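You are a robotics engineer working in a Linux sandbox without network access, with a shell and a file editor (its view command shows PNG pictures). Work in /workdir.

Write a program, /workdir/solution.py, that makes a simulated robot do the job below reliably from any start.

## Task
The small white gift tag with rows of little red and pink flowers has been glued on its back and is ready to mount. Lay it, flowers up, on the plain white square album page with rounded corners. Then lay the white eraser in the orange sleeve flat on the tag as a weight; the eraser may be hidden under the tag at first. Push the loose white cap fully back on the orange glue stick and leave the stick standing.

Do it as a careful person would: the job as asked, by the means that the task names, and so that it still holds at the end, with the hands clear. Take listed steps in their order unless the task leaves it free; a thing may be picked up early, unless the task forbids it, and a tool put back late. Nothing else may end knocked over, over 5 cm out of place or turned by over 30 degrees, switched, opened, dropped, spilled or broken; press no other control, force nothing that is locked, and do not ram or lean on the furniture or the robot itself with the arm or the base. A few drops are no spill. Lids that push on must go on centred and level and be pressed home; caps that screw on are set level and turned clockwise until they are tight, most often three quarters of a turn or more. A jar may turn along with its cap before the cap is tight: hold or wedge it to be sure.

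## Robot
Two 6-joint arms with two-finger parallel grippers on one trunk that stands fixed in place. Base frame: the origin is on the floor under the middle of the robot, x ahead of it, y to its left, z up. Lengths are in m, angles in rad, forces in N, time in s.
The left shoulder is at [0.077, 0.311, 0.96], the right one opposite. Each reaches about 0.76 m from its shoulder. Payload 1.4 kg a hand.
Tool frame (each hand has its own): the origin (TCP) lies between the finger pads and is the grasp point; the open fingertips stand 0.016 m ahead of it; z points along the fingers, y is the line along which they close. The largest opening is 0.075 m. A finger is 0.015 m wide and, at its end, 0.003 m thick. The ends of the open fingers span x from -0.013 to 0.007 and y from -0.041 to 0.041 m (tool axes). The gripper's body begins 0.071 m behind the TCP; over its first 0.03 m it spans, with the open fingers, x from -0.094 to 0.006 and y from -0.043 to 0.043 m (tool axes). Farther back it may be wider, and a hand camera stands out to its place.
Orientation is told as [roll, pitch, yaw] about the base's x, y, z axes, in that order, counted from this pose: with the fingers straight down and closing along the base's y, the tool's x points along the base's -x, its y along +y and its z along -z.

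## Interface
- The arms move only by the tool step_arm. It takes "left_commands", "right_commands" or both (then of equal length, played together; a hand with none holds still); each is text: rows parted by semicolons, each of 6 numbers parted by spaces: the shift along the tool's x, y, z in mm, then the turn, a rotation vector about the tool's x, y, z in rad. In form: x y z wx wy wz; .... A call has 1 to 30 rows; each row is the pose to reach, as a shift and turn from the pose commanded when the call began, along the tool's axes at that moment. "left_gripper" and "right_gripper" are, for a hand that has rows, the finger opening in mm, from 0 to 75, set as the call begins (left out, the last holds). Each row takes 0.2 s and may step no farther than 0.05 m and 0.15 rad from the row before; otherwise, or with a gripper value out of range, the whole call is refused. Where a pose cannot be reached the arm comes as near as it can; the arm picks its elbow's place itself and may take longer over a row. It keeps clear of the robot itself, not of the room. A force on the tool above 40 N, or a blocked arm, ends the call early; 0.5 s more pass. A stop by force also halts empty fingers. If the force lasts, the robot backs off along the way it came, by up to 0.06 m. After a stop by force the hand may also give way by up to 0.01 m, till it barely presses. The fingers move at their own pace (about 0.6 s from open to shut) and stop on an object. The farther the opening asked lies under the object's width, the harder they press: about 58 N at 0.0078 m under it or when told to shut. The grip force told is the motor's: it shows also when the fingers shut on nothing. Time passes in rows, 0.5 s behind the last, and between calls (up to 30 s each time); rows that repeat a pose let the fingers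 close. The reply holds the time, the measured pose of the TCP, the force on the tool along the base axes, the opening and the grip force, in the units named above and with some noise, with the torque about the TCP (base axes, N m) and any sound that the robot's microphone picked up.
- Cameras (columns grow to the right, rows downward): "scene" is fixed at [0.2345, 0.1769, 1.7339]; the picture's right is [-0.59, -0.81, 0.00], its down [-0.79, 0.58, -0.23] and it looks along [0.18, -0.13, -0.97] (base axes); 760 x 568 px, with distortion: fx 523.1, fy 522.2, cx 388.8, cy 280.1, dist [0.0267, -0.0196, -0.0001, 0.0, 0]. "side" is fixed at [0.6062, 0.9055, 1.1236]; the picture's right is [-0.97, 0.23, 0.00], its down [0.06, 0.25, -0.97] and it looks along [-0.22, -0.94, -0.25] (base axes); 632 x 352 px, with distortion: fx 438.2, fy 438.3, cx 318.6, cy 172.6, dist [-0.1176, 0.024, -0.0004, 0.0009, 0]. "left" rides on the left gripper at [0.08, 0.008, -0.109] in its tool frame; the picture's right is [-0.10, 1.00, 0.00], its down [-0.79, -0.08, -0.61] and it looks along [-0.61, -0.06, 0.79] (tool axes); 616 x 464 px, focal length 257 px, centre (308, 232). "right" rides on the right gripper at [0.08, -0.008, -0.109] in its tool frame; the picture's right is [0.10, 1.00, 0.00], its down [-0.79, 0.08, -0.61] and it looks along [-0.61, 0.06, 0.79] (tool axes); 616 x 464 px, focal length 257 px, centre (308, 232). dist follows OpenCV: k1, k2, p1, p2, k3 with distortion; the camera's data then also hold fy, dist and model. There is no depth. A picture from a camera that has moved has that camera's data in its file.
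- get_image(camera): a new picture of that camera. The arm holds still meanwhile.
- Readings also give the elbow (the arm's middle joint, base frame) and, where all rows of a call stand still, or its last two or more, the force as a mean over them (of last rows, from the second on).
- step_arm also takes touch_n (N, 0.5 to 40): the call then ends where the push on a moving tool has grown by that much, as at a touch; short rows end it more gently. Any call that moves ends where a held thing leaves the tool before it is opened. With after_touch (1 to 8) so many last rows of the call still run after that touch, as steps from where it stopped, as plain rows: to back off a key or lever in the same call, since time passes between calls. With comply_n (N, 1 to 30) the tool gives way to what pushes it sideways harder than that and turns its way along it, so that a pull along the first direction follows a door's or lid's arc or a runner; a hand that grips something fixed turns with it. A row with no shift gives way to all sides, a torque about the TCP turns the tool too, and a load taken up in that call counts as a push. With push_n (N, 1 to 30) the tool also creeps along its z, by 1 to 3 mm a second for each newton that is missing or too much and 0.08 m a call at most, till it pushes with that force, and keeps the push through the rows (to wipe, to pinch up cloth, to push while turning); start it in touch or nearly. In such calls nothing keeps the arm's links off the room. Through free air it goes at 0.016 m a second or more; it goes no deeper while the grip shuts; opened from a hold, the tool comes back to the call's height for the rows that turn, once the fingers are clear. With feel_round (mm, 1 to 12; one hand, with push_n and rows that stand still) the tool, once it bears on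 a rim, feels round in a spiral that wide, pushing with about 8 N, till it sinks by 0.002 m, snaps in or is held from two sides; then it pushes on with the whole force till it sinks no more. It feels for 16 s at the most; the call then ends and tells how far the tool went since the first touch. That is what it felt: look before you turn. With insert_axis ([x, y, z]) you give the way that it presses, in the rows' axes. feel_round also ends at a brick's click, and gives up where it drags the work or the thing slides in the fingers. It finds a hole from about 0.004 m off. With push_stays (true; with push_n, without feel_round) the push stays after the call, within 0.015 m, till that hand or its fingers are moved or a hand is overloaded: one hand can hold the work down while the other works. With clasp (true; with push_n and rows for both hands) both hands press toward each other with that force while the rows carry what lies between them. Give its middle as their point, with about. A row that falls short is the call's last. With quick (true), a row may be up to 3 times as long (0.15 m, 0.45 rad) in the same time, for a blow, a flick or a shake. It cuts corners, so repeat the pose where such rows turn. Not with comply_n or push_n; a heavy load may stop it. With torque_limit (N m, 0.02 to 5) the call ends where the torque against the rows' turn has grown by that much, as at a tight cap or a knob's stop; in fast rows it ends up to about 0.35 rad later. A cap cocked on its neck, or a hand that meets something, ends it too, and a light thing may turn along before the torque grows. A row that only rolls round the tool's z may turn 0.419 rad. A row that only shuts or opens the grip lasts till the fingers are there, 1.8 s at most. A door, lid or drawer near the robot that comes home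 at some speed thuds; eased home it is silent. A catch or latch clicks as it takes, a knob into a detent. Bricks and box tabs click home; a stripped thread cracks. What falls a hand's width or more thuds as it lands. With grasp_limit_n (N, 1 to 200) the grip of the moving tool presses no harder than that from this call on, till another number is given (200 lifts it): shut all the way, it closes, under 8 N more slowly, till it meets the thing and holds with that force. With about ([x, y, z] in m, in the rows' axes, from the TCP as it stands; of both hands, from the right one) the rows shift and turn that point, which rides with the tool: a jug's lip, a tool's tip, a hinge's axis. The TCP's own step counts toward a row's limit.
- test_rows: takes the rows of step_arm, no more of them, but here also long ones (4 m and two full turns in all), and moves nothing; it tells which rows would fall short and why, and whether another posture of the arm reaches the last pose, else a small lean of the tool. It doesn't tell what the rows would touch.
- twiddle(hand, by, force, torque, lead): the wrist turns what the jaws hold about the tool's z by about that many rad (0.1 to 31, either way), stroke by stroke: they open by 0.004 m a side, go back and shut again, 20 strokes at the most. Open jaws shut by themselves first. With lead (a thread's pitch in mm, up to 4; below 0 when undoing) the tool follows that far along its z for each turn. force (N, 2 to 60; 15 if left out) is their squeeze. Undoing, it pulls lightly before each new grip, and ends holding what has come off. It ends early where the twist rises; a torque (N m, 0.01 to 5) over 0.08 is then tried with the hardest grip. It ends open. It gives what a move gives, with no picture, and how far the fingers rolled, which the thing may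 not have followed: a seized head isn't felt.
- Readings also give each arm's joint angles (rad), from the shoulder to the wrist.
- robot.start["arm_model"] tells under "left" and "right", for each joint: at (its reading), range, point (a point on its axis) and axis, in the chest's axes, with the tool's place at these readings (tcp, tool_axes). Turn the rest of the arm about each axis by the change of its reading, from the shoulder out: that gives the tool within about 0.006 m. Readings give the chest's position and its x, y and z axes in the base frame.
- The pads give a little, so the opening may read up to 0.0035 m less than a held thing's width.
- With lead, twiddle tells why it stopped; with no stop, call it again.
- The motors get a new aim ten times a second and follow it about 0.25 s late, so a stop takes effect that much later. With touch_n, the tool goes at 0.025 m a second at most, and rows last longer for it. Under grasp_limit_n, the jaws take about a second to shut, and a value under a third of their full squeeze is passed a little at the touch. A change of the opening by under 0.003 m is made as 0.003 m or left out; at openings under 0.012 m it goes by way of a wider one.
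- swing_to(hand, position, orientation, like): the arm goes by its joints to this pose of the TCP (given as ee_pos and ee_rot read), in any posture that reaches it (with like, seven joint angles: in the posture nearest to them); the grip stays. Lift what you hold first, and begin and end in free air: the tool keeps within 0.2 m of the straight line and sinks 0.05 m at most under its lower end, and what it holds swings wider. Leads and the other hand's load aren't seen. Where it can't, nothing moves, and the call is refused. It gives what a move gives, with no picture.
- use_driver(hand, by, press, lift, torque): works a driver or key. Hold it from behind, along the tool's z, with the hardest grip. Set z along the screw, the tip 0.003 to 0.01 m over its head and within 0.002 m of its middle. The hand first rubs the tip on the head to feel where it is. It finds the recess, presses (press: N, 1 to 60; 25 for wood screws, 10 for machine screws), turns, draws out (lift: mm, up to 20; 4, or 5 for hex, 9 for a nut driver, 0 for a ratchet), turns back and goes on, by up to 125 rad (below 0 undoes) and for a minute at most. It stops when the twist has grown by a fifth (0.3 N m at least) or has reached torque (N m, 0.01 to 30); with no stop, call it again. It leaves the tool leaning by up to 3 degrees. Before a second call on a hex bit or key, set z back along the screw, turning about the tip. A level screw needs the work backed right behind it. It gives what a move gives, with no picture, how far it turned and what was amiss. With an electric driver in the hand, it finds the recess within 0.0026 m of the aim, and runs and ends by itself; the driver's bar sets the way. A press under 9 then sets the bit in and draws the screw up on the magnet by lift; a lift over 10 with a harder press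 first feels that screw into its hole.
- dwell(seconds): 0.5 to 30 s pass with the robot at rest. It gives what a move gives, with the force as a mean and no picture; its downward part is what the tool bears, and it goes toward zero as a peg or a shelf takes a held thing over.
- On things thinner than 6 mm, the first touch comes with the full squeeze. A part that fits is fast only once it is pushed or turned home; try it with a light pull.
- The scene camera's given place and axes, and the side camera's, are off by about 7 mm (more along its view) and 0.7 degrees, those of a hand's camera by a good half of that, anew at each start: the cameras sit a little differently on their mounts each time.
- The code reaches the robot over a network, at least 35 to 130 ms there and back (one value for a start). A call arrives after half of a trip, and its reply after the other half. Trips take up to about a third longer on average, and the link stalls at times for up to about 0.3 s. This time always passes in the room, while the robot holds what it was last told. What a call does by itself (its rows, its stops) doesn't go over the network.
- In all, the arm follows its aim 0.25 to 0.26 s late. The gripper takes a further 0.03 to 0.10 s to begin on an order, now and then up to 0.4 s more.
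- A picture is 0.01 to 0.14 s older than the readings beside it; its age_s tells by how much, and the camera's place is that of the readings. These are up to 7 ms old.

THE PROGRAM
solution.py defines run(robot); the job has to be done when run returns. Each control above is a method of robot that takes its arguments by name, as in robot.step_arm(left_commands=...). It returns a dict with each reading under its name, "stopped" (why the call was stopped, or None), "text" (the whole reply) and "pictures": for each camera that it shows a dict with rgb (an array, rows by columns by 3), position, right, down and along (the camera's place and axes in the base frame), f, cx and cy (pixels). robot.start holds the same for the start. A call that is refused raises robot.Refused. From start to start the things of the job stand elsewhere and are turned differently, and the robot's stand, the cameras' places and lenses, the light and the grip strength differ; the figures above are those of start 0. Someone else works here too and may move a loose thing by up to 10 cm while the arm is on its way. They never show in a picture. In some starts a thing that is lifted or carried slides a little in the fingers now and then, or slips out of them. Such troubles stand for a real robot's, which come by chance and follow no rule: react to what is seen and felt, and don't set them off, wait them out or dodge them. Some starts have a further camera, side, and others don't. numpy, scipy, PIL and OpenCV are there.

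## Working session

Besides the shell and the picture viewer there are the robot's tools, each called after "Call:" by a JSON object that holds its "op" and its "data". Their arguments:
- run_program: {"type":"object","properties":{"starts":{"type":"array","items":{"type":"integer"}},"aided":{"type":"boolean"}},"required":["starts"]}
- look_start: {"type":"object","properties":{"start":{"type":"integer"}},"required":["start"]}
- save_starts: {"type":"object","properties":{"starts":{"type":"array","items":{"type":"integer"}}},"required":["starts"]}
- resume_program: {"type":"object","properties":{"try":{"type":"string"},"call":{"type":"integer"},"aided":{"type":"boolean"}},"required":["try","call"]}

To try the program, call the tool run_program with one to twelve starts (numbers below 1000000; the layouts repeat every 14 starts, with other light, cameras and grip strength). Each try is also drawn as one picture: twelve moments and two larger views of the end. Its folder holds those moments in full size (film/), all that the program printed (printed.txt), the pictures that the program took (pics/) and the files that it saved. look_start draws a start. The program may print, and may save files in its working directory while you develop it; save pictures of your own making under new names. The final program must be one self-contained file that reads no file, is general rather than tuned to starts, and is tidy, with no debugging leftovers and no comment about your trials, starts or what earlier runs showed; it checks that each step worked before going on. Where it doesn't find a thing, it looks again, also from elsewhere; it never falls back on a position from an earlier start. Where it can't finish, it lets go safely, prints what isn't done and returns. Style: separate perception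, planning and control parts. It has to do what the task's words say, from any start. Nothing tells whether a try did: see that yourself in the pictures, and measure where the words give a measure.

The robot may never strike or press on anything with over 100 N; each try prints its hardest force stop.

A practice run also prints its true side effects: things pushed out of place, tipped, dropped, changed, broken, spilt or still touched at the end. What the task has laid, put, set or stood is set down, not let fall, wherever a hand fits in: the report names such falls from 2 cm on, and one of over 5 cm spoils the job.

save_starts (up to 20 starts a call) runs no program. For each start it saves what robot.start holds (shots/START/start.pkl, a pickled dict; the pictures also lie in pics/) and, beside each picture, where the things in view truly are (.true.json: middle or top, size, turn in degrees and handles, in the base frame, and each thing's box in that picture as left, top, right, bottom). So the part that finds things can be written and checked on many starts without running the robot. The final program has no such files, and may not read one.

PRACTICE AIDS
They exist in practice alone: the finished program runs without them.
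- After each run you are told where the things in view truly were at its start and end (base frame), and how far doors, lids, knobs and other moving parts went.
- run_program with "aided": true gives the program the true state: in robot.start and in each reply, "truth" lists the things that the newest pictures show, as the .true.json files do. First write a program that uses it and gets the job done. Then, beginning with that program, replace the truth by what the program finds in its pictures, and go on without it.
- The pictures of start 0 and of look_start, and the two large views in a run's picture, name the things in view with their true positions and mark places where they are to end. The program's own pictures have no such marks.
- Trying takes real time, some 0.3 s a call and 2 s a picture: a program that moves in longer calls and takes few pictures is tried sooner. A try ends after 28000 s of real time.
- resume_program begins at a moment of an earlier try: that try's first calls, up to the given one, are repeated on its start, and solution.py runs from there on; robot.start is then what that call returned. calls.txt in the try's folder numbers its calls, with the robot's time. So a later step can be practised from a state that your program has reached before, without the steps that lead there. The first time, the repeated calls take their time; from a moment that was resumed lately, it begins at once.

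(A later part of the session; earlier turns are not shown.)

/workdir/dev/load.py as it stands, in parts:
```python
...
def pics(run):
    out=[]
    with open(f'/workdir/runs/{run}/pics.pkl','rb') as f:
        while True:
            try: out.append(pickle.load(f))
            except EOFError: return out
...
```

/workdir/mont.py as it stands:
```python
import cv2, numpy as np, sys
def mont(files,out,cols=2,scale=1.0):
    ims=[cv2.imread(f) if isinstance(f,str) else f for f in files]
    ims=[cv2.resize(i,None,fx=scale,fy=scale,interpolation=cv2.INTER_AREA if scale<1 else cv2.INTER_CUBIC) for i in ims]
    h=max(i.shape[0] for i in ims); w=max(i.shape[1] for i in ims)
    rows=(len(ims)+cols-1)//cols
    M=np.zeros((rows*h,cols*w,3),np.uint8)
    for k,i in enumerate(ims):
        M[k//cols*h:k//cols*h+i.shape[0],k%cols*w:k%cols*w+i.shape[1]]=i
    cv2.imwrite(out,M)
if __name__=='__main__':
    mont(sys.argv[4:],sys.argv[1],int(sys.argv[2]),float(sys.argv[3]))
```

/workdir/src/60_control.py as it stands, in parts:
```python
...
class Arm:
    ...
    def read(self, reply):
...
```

```bash
cd /workdir && cat src/30_finding.py src/50_planning.py
```

```text
# ======================================================================================
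# Perception: finding the things
# ======================================================================================

WORK_AREA = np.array([[0.26, -0.52], [0.80, 0.48]])    # what the arms can reach of the table


class TopView:
    """A level plane as a camera shows it, on a grid whose columns run along x and rows along y."""

    def __init__(self, view, height, area=WORK_AREA, step=1.5 * MM):
        self.corner, self.step, self.height = area[0], step, height
        x, y = np.meshgrid(*(np.arange(low, high, step) for low, high in area.T))
        places = np.stack([x, y, np.full_like(x, height)], -1)
        pixels = view.project(places).astype(np.float32)
        self.valid = view.shows(pixels) & (apply(inverse(view.pose), places)[..., 2] > 0.03)
        self.rgb = cv2.remap(view.smooth, pixels[..., 0], pixels[..., 1], cv2.INTER_LINEAR)

    def patches(self, mask, gap=3):
        """Pose and size of the smallest rectangle round each patch; x is its short way."""
        disc = cv2.getStructuringElement(cv2.MORPH_ELLIPSE, (gap, gap))
        mask = cv2.morphologyEx(np.uint8(mask & self.valid), cv2.MORPH_CLOSE, disc)
        found = []
        for contour in cv2.findContours(mask, cv2.RETR_EXTERNAL, cv2.CHAIN_APPROX_SIMPLE)[0]:
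            middle, size, angle = cv2.minAreaRect(contour)
            pose = flat_pose([*(self.corner + np.array(middle) * self.step), self.height],
                             (angle + 90 * (size[0] > size[1])) * DEG)
            found.append((pose, (np.sort(size) + 1) * self.step))
        return found


class Patches:
    """The white and the orange patches on the table, as first hints of where things are."""

    def __init__(self, view):
        top = TopView(view, TABLE)
        self.table = np.median(top.rgb[top.valid], axis=0) + 1 if top.valid.any() else np.ones(3)
        shade = top.rgb / self.table
        self.white = top.patches(shade[..., 2] > 1.3)
        self.orange = top.patches(is_orange(shade) & (shade[..., 0] > 0.8))


def is_orange(shade):
    """Shades are colours divided by the table's colour."""
    return shade[..., 0] > 1.55 * shade[..., 2]


def is_white(shade):
    return (shade[..., 2] > 1.1) & ~is_orange(shade)


def redness(rgb):
    return (rgb[..., 0] - rgb[..., 1]) / (rgb[..., 0] + rgb[..., 1] + 1)


def grid(xs, ys, height=0.0):
    """Points over a level rectangle, from measures in mm."""
    return MM * np.array([[x, y, height] for x in np.arange(*xs, 1.5) for y in np.arange(*ys, 1.5)])


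class Kind:
    """How one of the job's things is recognised.

    Its origin rests at the given height. A fit counts from the given quality on. Only an outline
    that tells its own tilt well may level a hand's camera. Each sort of thing gives `hints` (rough
    places in a view), `guesses` (poses to fit from) and `looks_right` (a test of the colours).
    """

    def __init__(self, name, shape, height, quality, levels):
        self.name, self.shape, self.height = name, shape, height
        self.quality, self.levels = quality, levels

    def doubt(self, view):
        tilt = view.lean_doubt if self.levels else 0.5 * DEG
        return np.array([0.012, 0.012, view.rise_doubt, tilt, tilt, 10 * DEG])

    def grounded(self, view, pose, above=0.0):
        """The thing upright at its height, such that its part this far up shows where pose does."""
        place = view.on_level(view.project(pose[:3, 3]), self.height + above)[0]
        return flat_pose(place - above * UP, yaw_of(pose))

    def variants(self, pose):
        """The poses that are hard to tell from this one."""
        return [pose]


class CardKind(Kind):
    """A white card, plain or with flowers."""

    def __init__(self, name, shape, height, quality, flowered):
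        super().__init__(name, shape, height, quality, levels=True)
        self.size, self.flowered = np.sort(np.ptp(shape.corners, axis=0)[:2]), flowered

    def hints(self, view):
        return [self.grounded(view, pose) for pose, size in view.patches.white
                if np.all(np.abs(size / self.size - 1) < 0.3)]

    guesses = hints

    def variants(self, pose):
        return [pose, pose @ flat_pose([0, 0, 0], np.pi if self.flowered else np.pi / 2)]

    def looks_right(self, view, pose):
        if not self.flowered:
            return True
        colours = view.colours(apply(pose, grid((-20, 20), (-27, 27))))
        return (len(colours) > 50 and is_white(colours / view.patches.table).mean() > 0.6
                and np.ptp(np.percentile(redness(colours), [20, 90])) > 0.022)


class EraserKind(Kind):
    """An orange sleeve with white rubber standing out of one end."""

    def __init__(self, shape, height):
        super().__init__("eraser", shape, height, 0.5, levels=False)

    def hints(self, view):
        return [self.grounded(view, pose, 10 * MM) for pose, size in view.patches.orange
                if 15 * MM < size[0] < 50 * MM and 28 * MM < size[1] < 65 * MM]

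    def guesses(self, view):
        return [pose @ flat_pose(-10 * MM * heading(yaw), yaw)
                for pose in self.hints(view) for yaw in np.arange(4) * np.pi / 2]

    def looks_right(self, view, pose):
        sleeve, rubber = (view.colours(apply(pose, grid(xs, (-7, 8), 12))) / view.patches.table
                          for xs in ((-5, 26), (-28, -12)))
        return (min(len(sleeve), len(rubber)) > 10 and is_orange(sleeve).mean() > 0.5
                and is_orange(rubber).mean() < 0.3 and is_white(rubber).mean() > 0.5)


class RoundKind(Kind):
    """A round thing on its foot, white at the height `white`, with or without the orange body."""

    def __init__(self, name, shape, quality, white, orange):
        super().__init__(name, shape, TABLE, quality, levels=orange)
        self.white, self.orange = white, orange

    def doubt(self, view):
        return np.r_[super().doubt(view)[:5], 1e-3]

    def hints(self, view):
        return [flat_pose(self.grounded(view, pose, self.white)[:3, 3])
                for pose, size in view.patches.white
                if 12 * MM < size[0] < 65 * MM and size[1] < 160 * MM]

    def guesses(self, view):
        for hint in self.hints(view):
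            radius = 12 * MM * view.focal[0] / np.linalg.norm(hint[:3, 3] - view.pose[:3, 3])
            yield from search_outline(view, self.shape, hint, int(radius), 2)

    def looks_right(self, view, pose):
        toward = bearing(apply(inverse(pose), view.pose[:3, 3]))
        heights = range(14, 58, 3) if self.orange else range(4, 32, 2)
        wall = [12.8 * heading(toward + angle) + height * UP
                for angle in np.linspace(-0.9, 0.9, 7) for height in heights]
        shade = view.colours(apply(pose, MM * np.array(wall))) / view.patches.table
        fitting = is_orange(shade) if self.orange else is_white(shade)
        return len(shade) > 10 and fitting.mean() > 0.4


PAGE_TOP = TABLE + 0.4 * MM
TAG_KIND = CardKind("floral tag", TAG, TABLE + 12.4 * MM, 0.8, flowered=True)
FALLEN_TAG_KIND = CardKind("floral tag", TAG, PAGE_TOP, 0.8, flowered=True)
PAGE_KIND = CardKind("album page", PAGE, PAGE_TOP, 0.85, flowered=False)
ERASER_KIND = EraserKind(ERASER, TABLE)
WEIGHT_KIND = EraserKind(SLEEVE, PAGE_TOP + 0.4 * MM)    # on paper only the sleeve stands out
CAP_KIND = RoundKind("cap", CAP, 0.7, 22 * MM, orange=False)
STICK_KIND = RoundKind("glue stick", STICK, 0.5, 71 * MM, orange=True)
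CAPPED_KIND = RoundKind("capped glue stick", CAPPED_STICK, 0.5, 85 * MM, orange=True)


def best_fit(view, kind, guesses, least_visible):
    """The best of the fits from these guesses that look like the thing, or None."""
    doubt = kind.doubt(view)
    fits = [fit_outline(view, kind.shape, guess, doubt, prior=kind.grounded(view, guess))
            for guess in guesses]
    say("    fits", kind.name, [(round(float(f.quality), 2), round(float(f.visible), 2), int(kind.looks_right(view, f.pose))) for f in sorted(fits, key=lambda f: -f.quality)[:3]])  # DEV
    fits = [fit for fit in fits if fit.quality > kind.quality and fit.visible > least_visible
            and abs(fit.position[2] - kind.height) < 0.035 and kind.looks_right(view, fit.pose)]
    return max(fits, key=lambda fit: fit.quality, default=None)


def guesses_round(view, shape, expected, radius):
    """The expected pose and the best matches within radius pixels of it."""
    return [expected] + search_outline(view, shape, expected, radius, 2)


def locate_near(view, kind, expected, radius):
    """The thing's sighting within radius pixels of where it is expected, or None."""
    return best_fit(view, kind, guesses_round(view, kind.shape, expected, radius), 0.3)


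def locate(view, kind, expected=None):
    """The thing's sighting, sought round the expected pose and then in the whole picture."""
    def best(guesses):
        variants = [pose for guess in guesses for pose in kind.variants(guess)]
        return best_fit(view, kind, variants, 0.6)

    near = expected is not None and best(guesses_round(view, kind.shape, expected, 45))
    return near or best(kind.guesses(view))


def confirm(view, kind, expected):
    """The sighting of a thing that is still in place, though shaded or half hidden, or None."""
    fit = fit_outline(view, kind.shape, expected, kind.doubt(view))
    say("    confirm %.2f" % fit.quality, fit.visible, (fit.position - expected[:3, 3]) / MM)  # DEV
    in_place = np.linalg.norm(fit.position - expected[:3, 3]) < 8 * MM
    return fit if in_place and fit.quality > 0.65 * kind.quality and fit.visible > 0.3 else None


def locate_flowers(view, page, yaw):
    """The pose of the tag on or by the page, told by its flowers, or None; yaw is roughly known."""
    top = TopView(view, page[2, 3], page[:2, 3] + np.array([[-0.075], [0.075]]), 0.7 * MM)
    colours = view.colours(apply(page, grid((-36, 36), (-34, 34))))
    if len(colours) < 50:
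        return None
    paper = np.median(colours, axis=0)
    light = ndimage.binary_fill_holes(top.rgb[..., 0] > 0.5 * (paper + view.patches.table)[0])
    red = redness(top.rgb) > redness(paper) + 0.035
    inner = ndimage.binary_erosion(light, iterations=2)
    petals = ndimage.binary_opening(red & inner, np.ones((2, 2)))
    for pose, size in top.patches(petals, gap=25):
        say("    flowers", (size / MM).round())  # DEV
        if 30 * MM < size[0] < 56 * MM < size[1] < 76 * MM:
            yaw += wrapped(yaw_of(pose) - yaw, np.pi)
            return flat_pose(pose[:3, 3] + FLOWERS_OFF_CENTRE * heading(yaw), yaw)
    return None


def locate_table_edge(view, place):
    """The pose of the first long edge on the way from the place to the robot."""
    doubt = np.r_[10 * MM, [1e-4] * 4, 3 * DEG]
    for x in np.arange(place[0, 3], WORK_AREA[0, 0], -5 * MM):
        fit = fit_outline(view, TABLE_EDGE, flat_pose([x, place[1, 3], TABLE]), doubt)
        if fit.support > 0.65 and fit.visible > 0.25:
            say("    edge", fit.position, fit.support, fit.visible)  # DEV
            return fit.pose
    raise Trouble("the table's edge is not to be seen")


def locate_held(view, shape, tool, held):
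    """The pose in the tool frame of a thing between the pads; it changes if the thing has slid."""
    expected = tool @ held
    axes = axes_from(expected[:3, 3] - view.pose[:3, 3], tool[:3, 1])
    doubt = np.array([3 * MM, 0.7 * MM, 0.3 * MM, 0.7 * DEG, 2 * DEG, 0.7 * DEG])
    in_place = fit_outline(view, shape, expected, doubt / 100, (2,), axes=axes)
    fits = [fit_outline(view, shape, guess, doubt, (4, 3, 2, 2), expected, axes)
            for guess in guesses_round(view, shape, expected, 20)]
    best = max(fits, key=lambda fit: fit.quality)
    say("    held %.2f" % in_place.quality, [round(float(f.quality), 2) for f in fits], step_between(held, inverse(tool) @ best.pose) * np.repeat([1e3, 57.3], 3))  # DEV
    has_slid = best.quality > max(0.45, in_place.quality + 0.15)
    return inverse(tool) @ best.pose if has_slid else held


def card_shows(view, tool):
    """Whether a card stands out of the shut fingers; seen edge on, it is a light line."""
    line = view.project(apply(tool, MM * np.array([[x, 0, 35] for x in range(12, 32, 2)])))
    across = np.arange(-22, 22.5, 0.5)[:, None, None] * np.array([1.0, 0.0])
    profile = sample(view.tone("red"), line + across)[..., 0].mean(1)
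    ridge = profile[14:-14] / np.maximum(profile[:-28], profile[28:])
    say("    ridge %.2f" % ridge.max())  # DEV
    return ridge.max() > 1.15


def locate_neck(view, cap, foot):
    """The stick under the cap that sits on it, as the pose of its neck's top, or None.

    A neck inside the cap looks much like one that stands out from under it, so both are tried:
    each is a place and its doubt, in mm from the cap's mouth.
    """
    mouth = cap[:3, 3]
    upright = make_pose(mouth, axes_from(mouth - foot, np.cross(UP, mouth - view.pose[:3, 3])))
    inside = [((0, 0, depth), (0.7, 0.7, 5)) for depth in range(-12, 15, 3)]
    on_rim = [((ahead, 0, 0), (3, 1.5, 0.5)) for ahead in (-6, -3, 3, 6, 9)]
    fits = [fit_outline(view, BODY_FROM_NECK, upright @ make_pose(MM * np.array(place)),
                        np.r_[MM * np.array(doubt), 3 * DEG, 3 * DEG, 1e-3], axes=upright[:3, :3])
            for place, doubt in inside + on_rim]
    best = max(fits, key=lambda fit: fit.quality)
    say("    neck", [round(float(f.quality), 2) for f in fits])  # DEV
    return best.pose if best.quality > 0.45 else None


def is_capped(view, stick):
    """Whether the stick that stands about here looks more like a capped than like an open one."""
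    capped, opened = (max(fit_outline(view, kind.shape, guess, kind.doubt(view)).quality
                          for guess in guesses_round(view, kind.shape, stick, 20))
                      for kind in (CAPPED_KIND, STICK_KIND))
    res("  capped %.2f open %.2f" % (capped, opened))  # DEV
    return capped > opened

# ======================================================================================
# Planning: hand poses, and the choice between them
# ======================================================================================

SAFE_HEIGHT = TABLE + 0.14    # the tool passes over everything in the work area
ROBOT_FRONT = 0.10            # a low hand's body stays ahead of this, clear of the robot's shelf
FULL_OPENING = 75 * MM
TAG_OPENING = 14 * MM
STROKE_OPENING = 22 * MM
CAP_OPENING = 42 * MM
TAG_AHEAD = 40 * MM           # how far the held tag stands out of the fingertips
HOOK_TILT = 22                # degrees that the cap leans while it is hooked over the neck
TIP = (0, 0, FINGERTIP)       # the point between the fingertips, in the tool's axes
CAMERA = MM * np.array([80, 0, -109])


class Attitude:
    """How a hand is turned: where its fingers head, how steeply they dip, and its roll."""

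    def __init__(self, yaw, dip, roll=0.0):
        self.yaw, self.dip, self.ahead = yaw, dip, heading(yaw)
        along = np.cos(dip) * self.ahead - np.sin(dip) * UP
        self.rotation = turn(along * roll) @ axes_from(along, heading(yaw + np.pi / 2))

    def at(self, thing, ahead, up, point=(0, 0, 0)):
        """The tool pose with its point this many mm ahead of the thing's origin and above it."""
        target = thing[:3, 3] + MM * (ahead * self.ahead + up * UP)
        return make_pose(target - self.rotation @ point, self.rotation)


class Pinch(Attitude):
    """One finger above the other, to hold a card by its faces."""

    def __init__(self, yaw, dip):
        super().__init__(yaw, dip, np.pi / 2)

    def tip_at(self, thing, ahead, up, opening=TAG_OPENING):
        """The same as `at` for the inner edge of the lower fingertip."""
        return self.at(thing, ahead, up, (0, -opening / 2, FINGERTIP))

    def laying(self, page, lift=0.0):
        """The held tag's far edge is this many mm over its place on the page."""
        return shifted(self.lowering(page, self.dip, 0), lift * MM * UP)

    def lowering(self, page, slope, opening):
        """The tag slopes by this angle from the fingertip to its far edge, which is in place."""
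        ahead, up = 25 - TAG_AHEAD / MM * np.cos(slope), 1 + TAG_AHEAD / MM * np.sin(slope)
        return self.tip_at(page, ahead, up, opening)


def filled(corners):
    """The corners of a convex part and points between them."""
    shares = np.linspace(0, 1, 6)[:, None]
    return np.vstack([one + shares * (other - one) for one, other in combinations(corners, 2)])


# The gripper's body, the wrist and the camera's bracket, as boxes in the tool's axes.
HAND_BODY = MM * np.vstack([filled(np.array(list(product(*spans)), float)) for spans in (
    ((7, -94), (-50, 50), (-68, -120)), ((0, -90), (-40, 40), (-120, -220)),
    ((0, 92), (-18, 18), (-100, -122)))])


def gap(points, obstacles):
    """The points' least distance from standing things, each given by its foot and its height."""
    gaps = [np.maximum(np.hypot(*(points - foot)[:, :2].T) - 14 * MM, points[:, 2] - TABLE - height)
            for foot, height in obstacles]
    return np.min(gaps, initial=1.0)


def clearance(poses, opening, obstacles):
    """How far the hand keeps from the obstacles, from the table and from the robot."""
    fingers = np.vstack([filled(hull) for hull in Fingers(opening).hulls[:4]])
    body = np.vstack([apply(pose, HAND_BODY) for pose in poses])
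    points = np.vstack([body] + [apply(pose, fingers) for pose in poses])
    rearmost, _, lowest = body.min(0)
    return min(gap(points, obstacles), 3 * (lowest - TABLE), rearmost - ROBOT_FRONT)


class Planner:
    """Chooses for one arm the attitudes that it reaches with room to spare, clear of obstacles."""

    def __init__(self, kinematics, obstacles):
        self.kinematics, self.obstacles = kinematics, obstacles

    def outward(self, pose):
        """The bearing from the shoulder to the pose."""
        return bearing(pose[:3, 3] - self.kinematics.base)

    def facing(self, yaw, pose):
        """Of the two ways along a line, the one that leads away from the shoulder."""
        return self.outward(pose) + wrapped(yaw - self.outward(pose), np.pi)

    def margin(self, pose):
        return self.kinematics.posture(pose)[1]

    def comfort(self, poses, opening, passed=()):
        """1 where all is well with room to spare, below 0 where the poses can't be taken."""
        room = clearance([*poses, *passed], opening, self.obstacles)
        return min(1, min(map(self.margin, poses)) / 0.15, room / 0.02)

    @staticmethod
    def best(options, comfort, what):
        """Of the options, each (drawback, choice), the one with the most comfort less drawback."""
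        top_score, top_choice = -np.inf, None
        for drawback, choice in sorted(options, key=lambda option: option[0]):
            if 1 - drawback <= top_score:
                break
            ease = comfort(choice)
            if ease > 0 and ease - drawback > top_score:
                top_score, top_choice = ease - drawback, choice
        if top_choice is None:
            raise Trouble(f"the arm finds no way to {what}")
        say("  plan", what, "score %.2f" % top_score, [(round(a.yaw / DEG), round(a.dip / DEG)) for a in np.ravel(top_choice) if hasattr(a, "dip")])  # DEV
        return top_choice

    def looking(self, place):
        """A pose at the safe height from which the hand's camera sees the place and round it."""
        up = (SAFE_HEIGHT - place[2, 3]) / MM
        poses = [Attitude(self.outward(place), dip * DEG).at(place, -back, up)
                 for dip, back in ((66, 40), (58, 65), (50, 100), (42, 150), (36, 200))]
        return next((pose for pose in poses if self.margin(pose) > 0.05), poses[-1])

    def tag_pick(self, tag):
        """The lower finger goes under a long edge of the tag."""
        def comfort(pinch):
            poses = [pinch.tip_at(tag, -36, -8.4), pinch.tip_at(tag, -15, 33)]
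            return self.comfort(poses, TAG_OPENING)

        options = [((dip - 31) / 30 + abs(skew) / 60,
                    Pinch(yaw_of(tag) + (side + skew) * DEG, dip * DEG))
                   for side, dip, skew in product((0, 180), (31, 35, 40, 45, 52), (0, -15, 15))]
        return self.best(options, comfort, "take the tag")

    @staticmethod
    def along_edge(edge, tag):
        """The camera looks along the table's edge from just inside, which hides its front face."""
        inside = edge @ flat_pose([30 * MM, apply(inverse(edge), tag[:3, 3])[1], 0])
        return Attitude(yaw_of(edge) - np.pi / 2, 72 * DEG).at(inside, -10, 140)

    def tag_berth(self, tag, edge, others):
        """A pose to draw the tag to, past the others, in which it overhangs the table's edge."""
        def comfort(berth):
            way = np.linspace(tag[:3, 3], berth[:3, 3], 12)[3:]
            room = min(level_distance(point, other[:3, 3]) for point in way for other in others)
            reach = self.margin(Pinch(yaw_of(berth), 35 * DEG).tip_at(berth, -40, -8))
            return min(1, room / 0.1, reach / 0.15)

        abreast = apply(inverse(edge), tag[:3, 3])[1]
        options = [(2 * abs(aside), edge @ flat_pose([9 * MM, abreast + aside, 0]))
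                   for aside in np.arange(-10, 11) * 0.02]
        return self.best(options, comfort, "draw the tag to the table's edge")

    def tag_stroke(self, tag, berth):
        """The start and the end for fingertips that press on the tag. It follows them half way."""
        toward = heading(bearing(berth[:3, 3] - tag[:3, 3]))
        length = min(level_distance(berth[:3, 3], tag[:3, 3]) + 0.02, 0.075)
        twist = np.clip(wrapped(yaw_of(berth) - yaw_of(tag), np.pi), -20 * DEG, 20 * DEG)
        ends = [(self.outward(tag) - twist, shifted(tag, -0.012 * toward)),
                (self.outward(tag) + twist, shifted(tag, (length - 0.012) * toward))]
        options = [((70 - dip) / 60,
                    [Attitude(yaw, dip * DEG).at(place, 0, -6, TIP) for yaw, place in ends])
                   for dip in (70, 62, 55, 48)]
        return self.best(options, lambda poses: self.comfort(poses, STROKE_OPENING), "draw the tag")

    def tag_lay(self, page, start):
        """The tag is to lie as square with the page as the arm allows."""
        def comfort(pinch):
            poses = [pinch.laying(page, 30), pinch.laying(page), pinch.tip_at(page, -45, 10)]
            return self.comfort(poses, TAG_OPENING, between(start, poses[0], 4))

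        options = []
        for side, skew in product((0, 90, 180, 270), (0, -10, 10, -20, 20, -32, 32, 45)):
            yaw = yaw_of(page) + (side + skew) * DEG
            aside = abs(wrapped(yaw - self.outward(page)))
            options += [(abs(skew) / 70 + (dip - 31) / 60 + aside / 5, Pinch(yaw, dip * DEG))
                        for dip in (31, 40, 50) if aside < 72 * DEG]
        return self.best(options, comfort, "lay the tag")

    def eraser_lays(self, tag, dip):
        """The options to lay the eraser, which is best laid along the tag."""
        return [(abs(skew) / 90, Attitude(self.facing(yaw_of(tag), tag) + skew * DEG, dip))
                for skew in (0, -12, 12, -24, 24, -45, 45)]

    def eraser_comfort(self, attitude, place):
        return self.comfort([attitude.at(place, 0, up) for up in (17, 55)], FULL_OPENING)

    def eraser_pick(self, eraser, tag):
        """It is taken by its ends, with a dip at which it can be laid on the tag, too."""
        def comfort(pair):
            return min(self.eraser_comfort(pair[0], eraser), self.eraser_comfort(pair[1], tag))

        yaw = self.facing(yaw_of(eraser) + np.pi / 2, eraser)
        options = [(abs(dip - 62) / 80 + drawback, (Attitude(yaw, dip * DEG), laying))
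                   for dip in (82, 72, 62, 55, 48, 42, 37)
                   for drawback, laying in self.eraser_lays(tag, dip * DEG)]
        return self.best(options, comfort, "move the eraser")[0]

    def eraser_lay(self, tag, dip):
        return self.best(self.eraser_lays(tag, dip),
                         lambda laying: self.eraser_comfort(laying, tag), "lay the eraser")

    def capping_comfort(self, stick, dip):
        return self.margin(Attitude(self.outward(stick), dip).at(stick, 0, 136)) / 0.12

    def cap_pick(self, cap, stick):
        """It is taken in the camera's sight, with a dip at which it can be held over the stick."""
        def comfort(taking):
            poses = [taking.at(cap, 0, up) for up in (28, 70)]
            sight = np.vstack([np.linspace(apply(pose, CAMERA), cap[:3, 3] + height * UP, 16)
                               for pose in poses for height in (0, CAP_HEIGHT)])
            return min(gap(sight, self.obstacles) / 0.012 - 0.5, self.comfort(poses, CAP_OPENING),
                       self.capping_comfort(stick, taking.dip))

        options = [(max((66 - dip) / 60, (dip - 66) / 30) + abs(skew) / 150,
                    Attitude(self.outward(cap) + skew * DEG, dip * DEG))
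                   for dip in (82, 74, 66, 62, 58, 54, 50, 45, 40) for skew in range(-108, 109, 12)]
        return self.best(options, comfort, "move the cap")
```

```bash
cd /workdir && cat src/40_kinematics.py src/60_control.py dev/hooks.py dev/load.py dev/rs.sh
```

```text
# ======================================================================================
# Planning: the arm's kinematics and their calibration
# ======================================================================================

class Kinematics:
    """Forward and inverse kinematics of one arm over its six moving joints."""

    def __init__(self, start, side):
        model = start["arm_model"][side]
        limits = np.array(model["range"])
        self.moving = limits[:, 1] > limits[:, 0]
        self.low, self.high = limits[self.moving].T
        self.rest = np.array(model["at"])[self.moving]
        chest = make_pose(start["chest position"], np.array(start["chest axes"]).T)
        self.points = apply(chest, np.array(model["point"])[self.moving])
        self.axes = unit(np.array(model["axis"])[self.moving] @ chest[:3, :3].T)
        tool_axes = Rotation.from_matrix(np.array(model["tool_axes"]).T).as_matrix()
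        self.tool = chest @ make_pose(model["tcp"], tool_axes)
        self.base = self.points[0]

    def chain(self, joints):
        """The tool's pose, and a point and the axis of each joint."""
        motion, points, axes = np.eye(4), [], []
        for point, axis, angle in zip(self.points, self.axes, joints - self.rest):
            points.append(apply(motion, point))
            axes.append(motion[:3, :3] @ axis)
            rotation = turn(axis * angle)
            motion = motion @ make_pose(point - rotation @ point, rotation)
        return motion @ self.tool, np.array(points), np.array(axes)

    def forward(self, joints):
        return self.chain(joints)[0]

    def jacobian(self, joints, point=(0, 0, 0)):
        """The tool's pose, and how the joints shift and turn a point that rides with it."""
        tool, points, axes = self.chain(joints)
        return tool, np.c_[np.cross(axes, apply(tool, point) - points), axes].T

    def solve(self, goal, near):
        """The joint angles near the given ones that come closest to the goal, and their miss."""
        joints, weights = np.array(near, float), np.array([1, 1, 1, 0.3, 0.3, 0.3])
        for _ in range(40):
            tool, jacobian = self.jacobian(joints)
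            miss, jacobian = step_between(tool, goal) * weights, jacobian * weights[:, None]
            step = np.linalg.solve(jacobian.T @ jacobian + 1e-4 * np.eye(6), jacobian.T @ miss)
            step *= min(1.0, 0.4 / max(np.abs(step).max(), 1e-9))
            moved = np.clip(joints + step, self.low, self.high)
            if np.abs(moved - joints).max() < 2e-5:
                break
            joints = moved
        return joints, np.linalg.norm(miss)

    def margin(self, joints):
        """How far the joints are from their limits and the elbow from being stretched out."""
        return min((joints - self.low).min(), (self.high - joints).min(), (joints[2] - 0.45) / 2)

    def posture(self, goal):
        """The usual posture for a pose and its margin, which is negative out of reach."""
        swivel = bearing(goal[:3, 3] - self.base) * self.axes[0, 2]
        seed = np.array([swivel, 0.6, 1.5, 0.4, np.pi / 2, 0])
        tool, _, axes = self.chain(seed)
        seed[5] = np.clip(step_between(tool, goal)[3:] @ axes[5], -1.9, 1.9)
        joints, miss = self.solve(goal, seed)
        return joints, self.margin(joints) if miss < 0.5 * MM else -miss

    def corrected(self, offsets, shift):
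        """The same arm with these offsets added to its joints' readings, and shifted as a whole."""
        other = copy(self)
        other.rest = self.rest - offsets
        other.points, other.tool = self.points + shift, shifted(self.tool, shift)
        return other


class Calibration:
    """A Kalman filter for an arm's reading errors: an offset for each joint, and a shift.

    The offsets are large at the wrist only, and in the start posture the tool is nearly in place.
    """

    DOUBT = np.r_[np.array([0.4, 0.4, 0.4, 3, 3, 3]) * DEG, 20 * MM, 20 * MM, 20 * MM]
    DRIFT = np.r_[np.array([0.05, 0.1, 0.1, 0.3, 0.3, 0.3]) * DEG, 0, 0, 1 * MM]

    def __init__(self, motors):
        self.motors = self.kinematics = motors
        self.errors, self.covariance = np.zeros(9), np.diag(self.DOUBT ** 2)
        self.update(self.sensitivity(motors.rest)[:3], np.zeros(3), np.full(3, 2 * MM))

    def sensitivity(self, joints, point=(0, 0, 0)):
        """How the errors shift and turn a point that rides with the tool."""
        return np.c_[self.kinematics.jacobian(joints, point)[1], np.eye(6, 3)]

    def update(self, rows, misses, noise):
        spread = self.covariance @ rows.T
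        gain = spread @ np.linalg.inv(rows @ spread + np.diag(noise ** 2))
        self.errors += gain @ misses
        self.covariance += np.diag(self.DRIFT ** 2) - gain @ spread.T
        self.kinematics = self.motors.corrected(self.errors[:6], self.errors[6:])

    def level_by(self, joints, seen, height, tilt_too):
        """Learns from a thing that stands upright at this height, and gives its pose anew."""
        relative = inverse(self.kinematics.forward(joints)) @ seen
        misses = np.r_[height - seen[2, 3], np.cross(seen[:3, 2], UP)[:2]]
        noise = np.r_[0.1 * MM, [0.25 * DEG if tilt_too else 90 * DEG] * 2]
        self.update(self.sensitivity(joints, relative[:3, 3])[2:5], misses, noise)
        say("    level miss %.1f" % (misses[0] / MM), misses[1:] / DEG, "errors", (self.errors / np.repeat([DEG, MM], [6, 3])).round(1))  # DEV
        return self.kinematics.forward(joints) @ relative

    def doubts(self, joints):
        """How far the tool's tilt and its height may be off."""
        rows = self.sensitivity(joints)
        spread = np.sqrt(np.diag(rows @ self.covariance @ rows.T))
        return spread[3:5].max() + 0.6 * DEG, spread[2] + 1.5 * MM

# ======================================================================================
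# Control
# ======================================================================================

JOINT_STIFFNESS = np.array([80.0, 80.0, 80.0, 10.0, 10.0, 10.0])    # N m per rad
MOST_ROWS, LONGEST_SHIFT, LONGEST_TURN = 30, 0.045, 0.14            # of a call, and of its rows


class Arm:
    """One arm with its gripper and camera. It leads each joint by that joint's friction."""

    def __init__(self, robot, side):
        self.robot, self.side = robot, side
        self.motors = Kinematics(robot.start, side)    # the arm as its readings tell it
        self.calibration = Calibration(self.motors)
        self.reading = self.joints = self.opening = None
        self.parked, self.sounds = False, ""
        self.load = None      # the pose of what the fingers hold, in the tool frame
        self.source = None    # the tool's pose where it took that
        self.read(robot.start)
        self.aim = self.reading
        picture = robot.start["pictures"][side]
        self.mount = fit_mount(picture, inverse(self.reading) @ camera_pose(picture), self.opening)

    def read(self, reply):
        def reading(name):
            return np.array(reply[f"{self.side}_{name}"], float)

        rotation = Rotation.from_euler("xyz", reading("ee_rot")).as_matrix() @ FINGERS_DOWN
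        self.reading = make_pose(reading("ee_pos"), rotation)
        joints = reading("joint angles")[self.motors.moving]
        self.joints = self.motors.solve(self.reading, joints)[0]
        self.opening = float(reading("width"))
        self.sounds += str(reply.get("heard", ""))

    def order(self, control, aim, **arguments):
        """Calls one of the robot's controls, which is to leave the hand with this aim."""
        try:
            reply = control(**arguments)
        except self.robot.Refused as refusal:
            raise Trouble(f"the {self.side} arm refused a move ({refusal})") from refusal
        self.read(reply)
        self.aim, self.parked = aim, False
        record(self, reply)  # DEV
        if reply["stopped"]:
            self.aim = self.reading
            if "held thing left" in reply["stopped"]:
                self.load = None
            raise Trouble(f"the {self.side} arm did not get through ({reply['stopped']})")

    @property
    def kinematics(self):
        """The arm as it really is, as far as the camera has shown."""
        return self.calibration.kinematics

    @property
    def pose(self):
        return self.kinematics.forward(self.joints)

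    def look(self):
        """A view from the hand's camera with the fingers left out."""
        picture = self.robot.get_image(camera=self.side)["pictures"][self.side]
        view = View(picture, self.pose @ self.mount, *self.calibration.doubts(self.joints))
        keep(view, picture, self)  # DEV
        for hull in Fingers(self.opening).hulls:
            view.hide(apply(self.pose, hull), 2)
        return view

    def friction(self):
        """How far each joint trails its aim; the shoulder's share grows with its load."""
        wrist = self.kinematics.chain(self.joints)[1][3]
        reach = level_distance(wrist, self.kinematics.base)
        return np.array([2.5, 4 + 27 * reach, 6.0, 4.0, 4.5, 4.5]) * 1e-3

    def play(self, aims, opening=None, **options):
        """Commands these poses, one to a row."""
        path = []
        for last, aim in zip([self.aim, *aims], aims):
            path += between(last, aim, steps_needed(last, aim, LONGEST_SHIFT, LONGEST_TURN))
        if opening is not None:
            options[f"{self.side}_gripper"] = opening / MM
        for first in range(0, len(path), MOST_ROWS):
            poses = path[first:first + MOST_ROWS]
            rows = [step_between(np.eye(4), inverse(self.aim) @ pose) for pose in poses]
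            options[f"{self.side}_commands"] = "; ".join(
                "%.3f %.3f %.3f %.6f %.6f %.6f" % (*row[:3] / MM, *row[3:]) for row in rows)
            self.order(self.robot.step_arm, poses[-1], **options)

    def follow(self, poses, hold=0, **options):
        """Leads the tool through these poses, and holds the last for so many rows."""
        friction, joints, aims = self.friction(), self.joints, []
        lead = np.zeros(6)
        for pose in poses:
            following = self.kinematics.solve(pose, joints)[0]
            lead = np.clip(lead + (following - joints) / 0.002 * friction, -friction, friction)
            joints = following
            aims.append(self.motors.forward(joints + lead))
        self.play(aims + aims[-1:] * hold, **options)

    def move(self, *goals, pace=0.012, **options):
        """Goes straight from goal to goal, by pace metres a row."""
        path = [self.pose]
        for goal in goals:
            path += between(path[-1], goal, steps_needed(path[-1], goal, pace, 0.08))
        self.follow(path[1:], **options)

    def lift(self, height, **options):
        self.move(shifted(self.pose, height * UP), **options)

    def settle(self, goal, tolerance, point=(0, 0, 0), tries=6):
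        """Corrects until the tool's point lies within the tolerance (level, upward) of the goal.

        Where the hand rests on something, the goal is raised a little.
        """
        for _ in range(tries):
            before = apply(self.pose, point)
            miss = apply(goal, point) - before
            if np.hypot(*miss[:2]) <= tolerance[0] and abs(miss[2]) <= tolerance[1]:
                return
            self.move(goal, pace=0.005)
            progress = np.linalg.norm(apply(self.pose, point) - before)
            if np.linalg.norm(miss) > 3 * MM and progress < 0.5 * MM:
                goal = shifted(goal, 1.5 * MM * UP)
                self.move(shifted(goal, 2 * MM * UP), pace=0.005)
                res("  rests")  # DEV
        if np.linalg.norm(apply(goal, point) - apply(self.pose, point)) > 6 * MM:
            raise Trouble(f"the {self.side} hand does not get to its place")

    def press(self, poses, point, force):
        """Takes these poses while it pushes straight down through the tool's point, by leading the
        soft joints beyond them."""
        joints, goals = self.joints, []
        lead = self.friction() * [0, 0.8, 0.4, 0, 0, 0]
        for pose in poses:
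            joints = self.kinematics.solve(pose, joints)[0]
            torques = self.kinematics.jacobian(joints, point)[1][:3].T @ (-force * UP)
            goals.append(joints + torques / JOINT_STIFFNESS + lead)
        start = self.motors.solve(self.aim, self.joints)[0]
        ramp = [start + (goals[0] - start) * share for share in (0.25, 0.5, 0.75)]
        self.play([self.motors.forward(aim) for aim in ramp + goals + goals[-1:]])

    def grip(self, opening, rows=2, **options):
        self.play([self.aim] * rows, opening, **options)

    def swing(self, pose):
        """Goes through free air by the joints and comes to rest."""
        joints = self.kinematics.posture(pose)[0]
        goal = self.motors.forward(joints)
        like = np.zeros(len(self.motors.moving))
        like[self.motors.moving] = joints
        angles = Rotation.from_matrix(goal[:3, :3] @ FINGERS_DOWN).as_euler("xyz")
        self.order(self.robot.swing_to, goal, hand=self.side, position=goal[:3, 3].tolist(),
                   orientation=angles.tolist(), like=like.tolist())
        self.play([goal])

    def aloft(self, pose):
        """The pose raised to the safe height, and drawn back where the arm's reach asks for it."""
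        raised = shifted(pose, max(0, SAFE_HEIGHT - pose[2, 3]) * UP)
        inward = unit((self.kinematics.base - pose[:3, 3]) * [1, 1, 0])
        options = [shifted(raised, back * inward) for back in (0, 0.02, 0.04, 0.07)]
        return next((near for near in options if self.kinematics.posture(near)[1] > 0), raised)

    def climb(self):
        if self.pose[2, 3] < SAFE_HEIGHT - 0.02:
            self.move(self.aloft(self.pose))

    def travel(self, pose):
        """Goes to a pose by way of the safe height."""
        self.climb()
        self.swing(self.aloft(pose))
        if pose[2, 3] < SAFE_HEIGHT - 0.01:
            self.move(pose, hold=1)

    def park(self):
        """Takes the hand out of the other arm's and the scene camera's way."""
        if not self.parked:
            self.climb()
            self.swing(make_pose([0.27, 0.47 if self.side == "left" else -0.47, 1.0], FINGERS_DOWN))
            self.parked = True


import pickle as _pickle
np.set_printoptions(precision=2, suppress=True, linewidth=170)
_PICS, _MOVES = [], []
def say(*a):
    with open("dev.txt", "a") as f: print(*a, file=f)
def record(arm, reply):
    arm.force = np.array(reply[arm.side + "_force"])
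    if hasattr(arm, "aim"):
        _MOVES.append((arm.side, reply["t"], arm.aim, arm.pose, arm.joints, arm.force, arm.opening))
        arm.raw = reply; arm.torque = np.array(reply[arm.side + "_wrist_torque"]); arm.lead = arm.motors.solve(arm.aim, arm.joints)[0] - arm.joints
        say("   ", arm.side[0], "t %.1f" % reply["t"], "p", (arm.pose[:3, 3] / MM).round(1), "lag", (step_between(arm.reading, arm.aim)[:3] / MM).round(1),
            "lead", (arm.lead * 1e3).round(0), "F", arm.force, "w %.1f" % (arm.opening / MM), "g", reply[arm.side + "_grip_force"], reply["stopped"] or "", reply.get("heard", ""))
        extra = [l for l in reply["text"].splitlines() if not l.startswith(("left", "right", "chest", "t:"))]
        if extra: say("    TEXT", extra)
def keep(view, picture, arm=None):
    k = len(_PICS); _PICS.append(1)
    say("    PIC", k, arm.side if arm else "scene")
    with open("pics.pkl", "ab") as f:
        _pickle.dump(dict(truth={n: t for n, t in _LAST.items() if n in ('floral tag', 'album page', 'eraser', 'glue stick', 'glue stick cap')}, picture=picture, pose=view.pose, side=arm and arm.side, tool=arm and arm.pose, joints=arm and arm.joints, opening=arm and arm.opening, mount=arm and arm.mount, load=arm and arm.load, doubts=(view.lean_doubt, view.rise_doubt)), f)
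def truth(r): return {t["name"]: t for t in r["truth"]}
def peek(robot, cam, names=None):
    r = robot.get_image(camera=cam); keep(View(r["pictures"][cam]), r["pictures"][cam])
    for n, t in truth(r).items():
        if names and n in names: say("    TRUE", n, t["centre"], t.get("size"), t.get("yaw"), t.get("tilt"), t.get("foot_top_z"))
    return truth(r)
def hand_axes(yaw, dip, roll):
    z = np.cos(dip) * heading(yaw) - np.sin(dip) * UP
    return turn(z * roll) @ axes_from(z, heading(yaw + np.pi / 2))
def res(*a):
    say('RES',*a)
    with open('res.txt','a') as f: print(*a,file=f)
_TRUTH = {}
def note_truth(reply):
    global _LAST
    _LAST = {t["name"]: t for t in reply.get("truth", [])}; _TRUTH.update(_LAST)
def true_offset(robot, a, b):
    if a not in _TRUTH or b not in _TRUTH: return ""
    return "true", (np.array(_TRUTH[a]["centre"]) - _TRUTH[b]["centre"]) / MM, _TRUTH[a]["yaw"], _TRUTH[b]["yaw"]
def true_all(robot):
    return " ".join("%s%s%s/%s" % (n.split()[-1], (np.array(_TRUTH[n]["centre"]) / MM).round().astype(int).tolist(), round(_TRUTH[n]["yaw"]), _TRUTH[n].get("tilt")) for n in ("floral tag", "album page", "eraser", "glue stick", "glue stick cap") if n in _TRUTH).replace(", ", ",")
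def true_cap(robot):
    if "truth" not in robot.start: return ""
    t=_LAST; c=t.get('glue stick cap'); st=t.get('glue stick'); return c and (c['centre'][2],c['tilt']),st and st['tilt']

class spy:
    def __init__(self, robot): self._r = robot
    def __getattr__(self, n): return getattr(self._r, n)
    def get_image(self, **k):
        reply = self._r.get_image(**k); note_truth(reply); return reply
import glob,pickle,json,os,sys
_src=''.join(open(f).read() for f in sorted(glob.glob('/workdir/src/[0-9]*.py')))
exec(compile(_src,'all','exec'))
np.set_printoptions(precision=2,suppress=True,linewidth=170)
def start(s): return pickle.load(open(f'/workdir/shots/{s}/start.pkl','rb'))
def true_things(s):
    th={}
    for f in glob.glob(f'/workdir/shots/{s}/pics/*.true.json'):
        for t in json.load(open(f))['things']: th[t['name']]=t
    return th
def draw(view,items,scale=3,pad=25,box=None):
    im=cv2.resize(view.rgb.astype('uint8')[...,::-1],None,fx=scale,fy=scale,interpolation=cv2.INTER_CUBIC); allp=[]
    for k,(shape,pose) in enumerate(items):
        o=shape.outline(apply(inverse(pose),view.pose[:3,3])); _,px,n=o.seen(view,pose); allp.append(px)
        for p,ok in zip(px,view.shows(px)): cv2.circle(im,tuple(np.round((p+.5)*scale-.5).astype(int).clip(-9999,9999).tolist()),1,[(0,255,0),(255,255,0),(255,0,255),(0,255,255)][k%4] if ok else (0,0,255),-1)
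    if box is None:
        a=np.vstack(allp); box=np.r_[a.min(0)-pad,a.max(0)+pad]
    b=(np.array(box).clip(0,None)*scale).astype(int)
    return im[b[1]:b[3],b[0]:b[2]]
sys.path.insert(0,'/workdir')
from mont import mont
def record(*a): pass
def keep(*a): pass
def say(*a): pass
def res(*a): pass
def pics(run):
    out=[]
    with open(f'/workdir/runs/{run}/pics.pkl','rb') as f:
        while True:
            try: out.append(pickle.load(f))
            except EOFError: return out
def view_of(p):
    v=View(p['picture'],p['pose'])
    if p['side']:
        for hull in Fingers(p['opening']).hulls: v.hide(apply(p['tool'],hull),2)
    return v
def nominal_mount(side):
    sign = 1 if side == "left" else -1
    along, right = [-0.6092, -0.0597 * sign, 0.7908], [-0.0975 * sign, 0.9952, 0]
    return make_pose([0.08, 0.008 * sign, -0.109], axes_from(along, np.cross(along, right)))
#!/bin/bash
# results of a run
cd /workdir; for d in $(ls -d runs/$1_start* | sort -t t -k3 -n); do echo "== $d"; grep -vE "${2:-^  }" $d/res.txt | sed 's/array//g' | cut -c1-230; grep -h Traceback -A12 $d/printed.txt | tail -4; done
```

```bash
cd /workdir && ls runs | grep -E '^(056|059)' | tr '\n' ' ' && cat dev/show.py dev/sub.py && grep -nE 'PIC|RES|track' runs/056_start40/dev.txt | sed -n 1,60p | cut -c1-170
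```

```text
056_start40 056_start41 056_start42 056_start43 056_start44 056_start45 056_start46 056_start47 056_start48 056_start49 056_start50 056_start51 059_start108 059_start18 059_start40 059_start49 from load import *
run=sys.argv[1]; P=pics(run); ks=[int(a) for a in sys.argv[3:]] or [k for k,p in enumerate(P) if p['side']]
sc=float(sys.argv[2]); ims=[]
for k in ks:
    im=P[k]['picture']['rgb'][...,::-1].copy()
    if P[k]['side']: im=im[70:400,110:510].copy()
    cv2.putText(im,str(k),(5,20),0,.7,(0,255,0),2); ims.append(im)
mont(ims,'v/a.png',max(1,min(len(ims),int(1300/(400*sc)))),sc)
def sub(f,a,b,n=1):
    f='/workdir/'+f
    s=open(f).read(); assert a in s,(f,a); open(f,'w').write(s.replace(a,b) if n==0 else s.replace(a,b,n))
3:    PIC 0 scene
11:    PIC 1 left
19:    PIC 2 left
22:  track floral tag [-0.7  -1.13 -0.07  0.03 -0.1   1.11]
27:    PIC 3 left
30:  track floral tag [-0.64  0.34 -0.    0.02  0.12  0.05]
35:    PIC 4 left
37:    PIC 5 scene
41:    PIC 6 left
44:  track album page [-4.95  3.74  0.   -0.13  0.06 -0.24]
47:    PIC 7 left
50:  track album page [-1.58 -2.96 -0.01  0.05 -0.08 -0.15]
60:    PIC 8 left
64:  track album page [ 0.76 -0.03  0.01  0.21  0.15 -0.  ]
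65:    PIC 9 left
67:RES tag on page [ 4.18 -2.82] 12 ('true', array([ 5., -2.,  1.]), -139.0, -150.0)
71:    PIC 10 left
76:    PIC 11 left
79:  track eraser [-1.44 -0.04  0.01  0.49  0.87  1.62]
82:    PIC 12 left
85:  track eraser [ 0.77 -0.18 -0.   -0.18 -0.59  1.25]
90:    PIC 13 left
94:    PIC 14 left
98:  track album page [-0.64 -1.84 -0.   -0.15 -0.12 -0.18]
99:RES   eraser z [ 4.15  1.59 26.16] (array([ 3.,  2., 25.]),)
101:    PIC 15 left
103:RES SLID [-0.8   0.39 -0.55 -1.23 -3.71 -0.04]
106:  track album page [-0.14 -0.21 -0.   -0.01 -0.06 -0.08]
107:RES   eraser z [ 1.55  0.63 10.54] (array([1., 0., 9.]),)
112:RES   rests
118:    PIC 16 left
122:  track album page [1.67 1.28 0.01 0.08 0.15 0.1 ]
123:RES eraser [ 1.62 -0.38  1.01] ('true', array([ 1., -3.,  7.]), -125.0, -139.0)
128:    PIC 17 scene
133:    PIC 18 right
138:    PIC 19 right
143:    PIC 20 right
146:  track cap [ 0.4   2.83 -0.01  0.03 -0.2  -0.  ]
150:    PIC 21 right
153:  track cap [-0.01  0.19  0.01  0.03  0.29  0.02]
155:    PIC 22 right
158:    PIC 23 right
162:  track glue stick [-0.45  3.81 -0.93 -0.    0.15  0.08]
164:    PIC 24 right
168:  track glue stick [2.27 0.59 0.01 0.   0.06 1.15]
169:RES   over neck [  1.53   0.48 -10.24] (array([-13.,  -5.,  61.]),)
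172:    PIC 25 right
176:  track glue stick [-0.96 -1.6  -0.01  0.07 -0.15  0.08]
177:RES   over neck [-0.97 -0.07  0.57] (array([-11.,  -4.,  50.]),)
180:    PIC 26 right
182:RES   seat [-1.16 -0.03  5.8 ] tilt [ 0.26 -0.46  0.  ] z 5.1  ((0.848, 2), 1)
184:    PIC 27 right
186:RES   seat [-0.29 -0.09  8.47] tilt [-0.3  -0.12  0.  ] z 9.0  ((0.844, 2), 0)
188:    PIC 28 right
190:RES   seat [-0.46 -0.06 10.89] tilt [ 0.38 -0.12  0.  ] z 12.4  ((0.842, 2), 0)
193:    PIC 29 right
195:RES   seat [-0.82 -0.04 12.49] tilt [ 1.56 -0.24  0.  ] z 14.6 snap ((0.841, 1), 1)
197:    PIC 30 right
199:RES   seat [-0.67 -0.04 12.35] tilt [ 1.58 -0.27  0.  ] z 13.4 snap ((0.841, 1), 1)
205:    PIC 31 right
```

```bash
cd /workdir && cat > dev/flowchk.py <<'EOF'
from load import *
import re
ims=[]
for d in sorted(glob.glob('/workdir/runs/056_start*')+glob.glob('/workdir/runs/059_start*')):
    run=os.path.basename(d); lines=open(d+'/dev.txt').read().splitlines()
    k=None
    for l in lines:
        m=re.match(r'\s+PIC (\d+) left',l)
        if m: last=int(m.group(1))
        if l.startswith('RES eraser ['): k=last
    if k is None: continue
    p=pics(run)[k]; im=p['picture']['rgb'][...,::-1][110:350,170:450].copy()
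    cv2.putText(im,run[4:]+' '+str(k),(5,20),0,.6,(0,255,0),2); ims.append(im)
mont(ims,'/workdir/v/a.png',4,1.2)
EOF
cd dev && python3 flowchk.py
```

```text
(no output)
```

View /workdir/v/a.png

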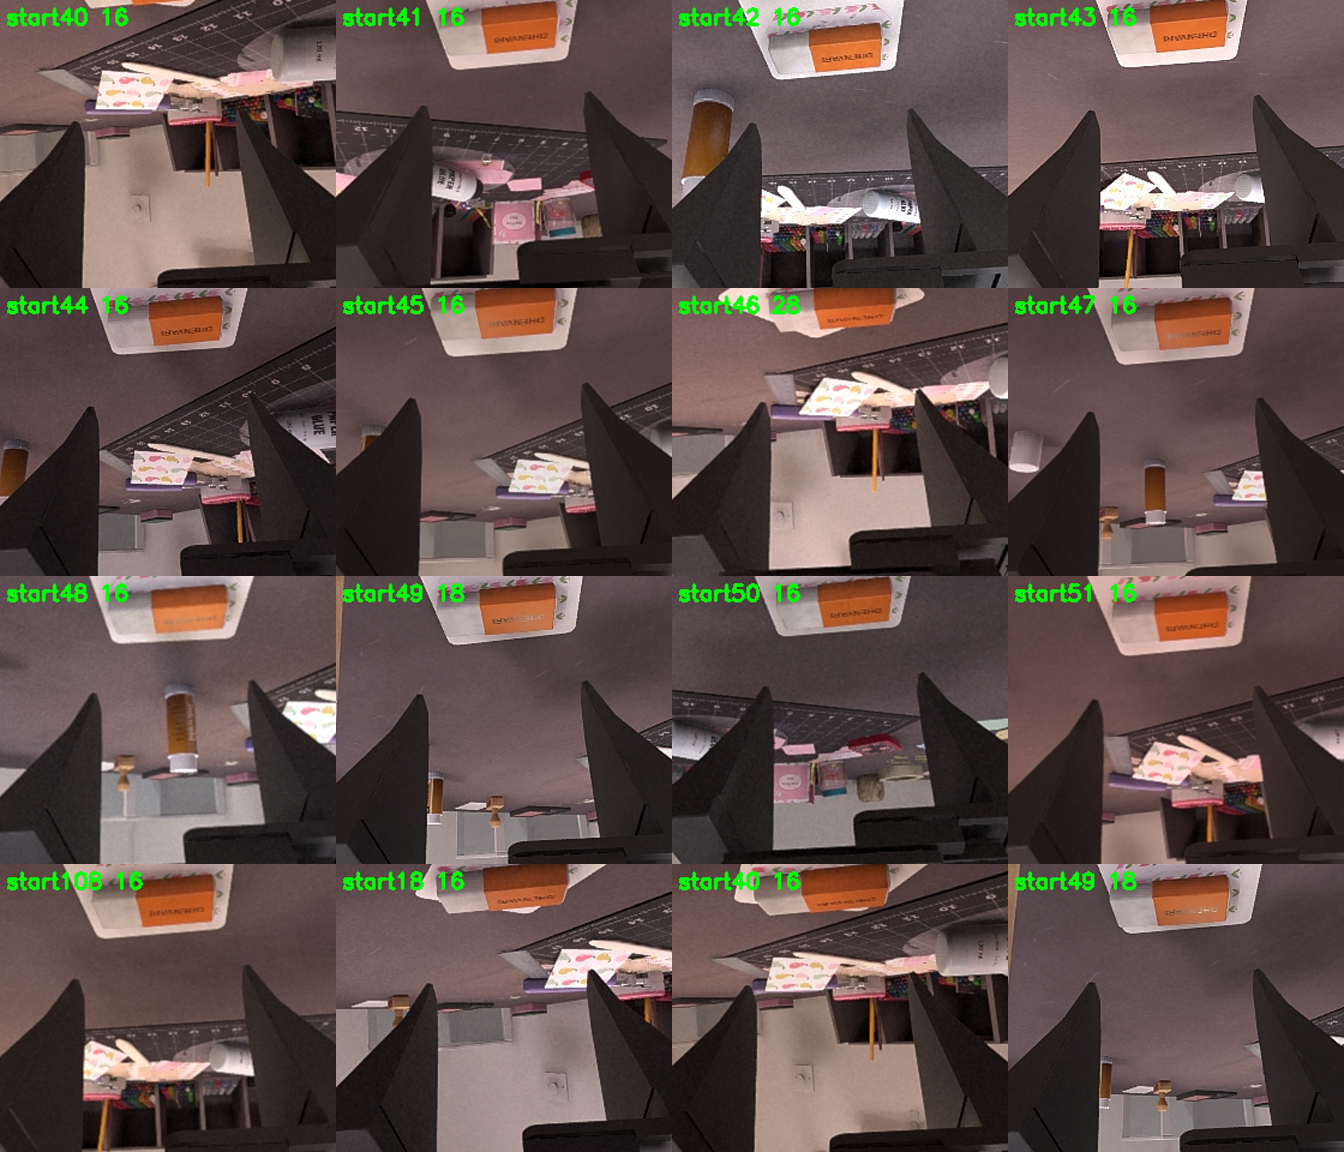

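```bash
cd /workdir/dev && sed -i 's/\[110:350,170:450\]/[10:190,190:430]/; s/,4,1.2)/,4,1.4)/' flowchk.py && python3 flowchk.py
```

```text
(no output)
```

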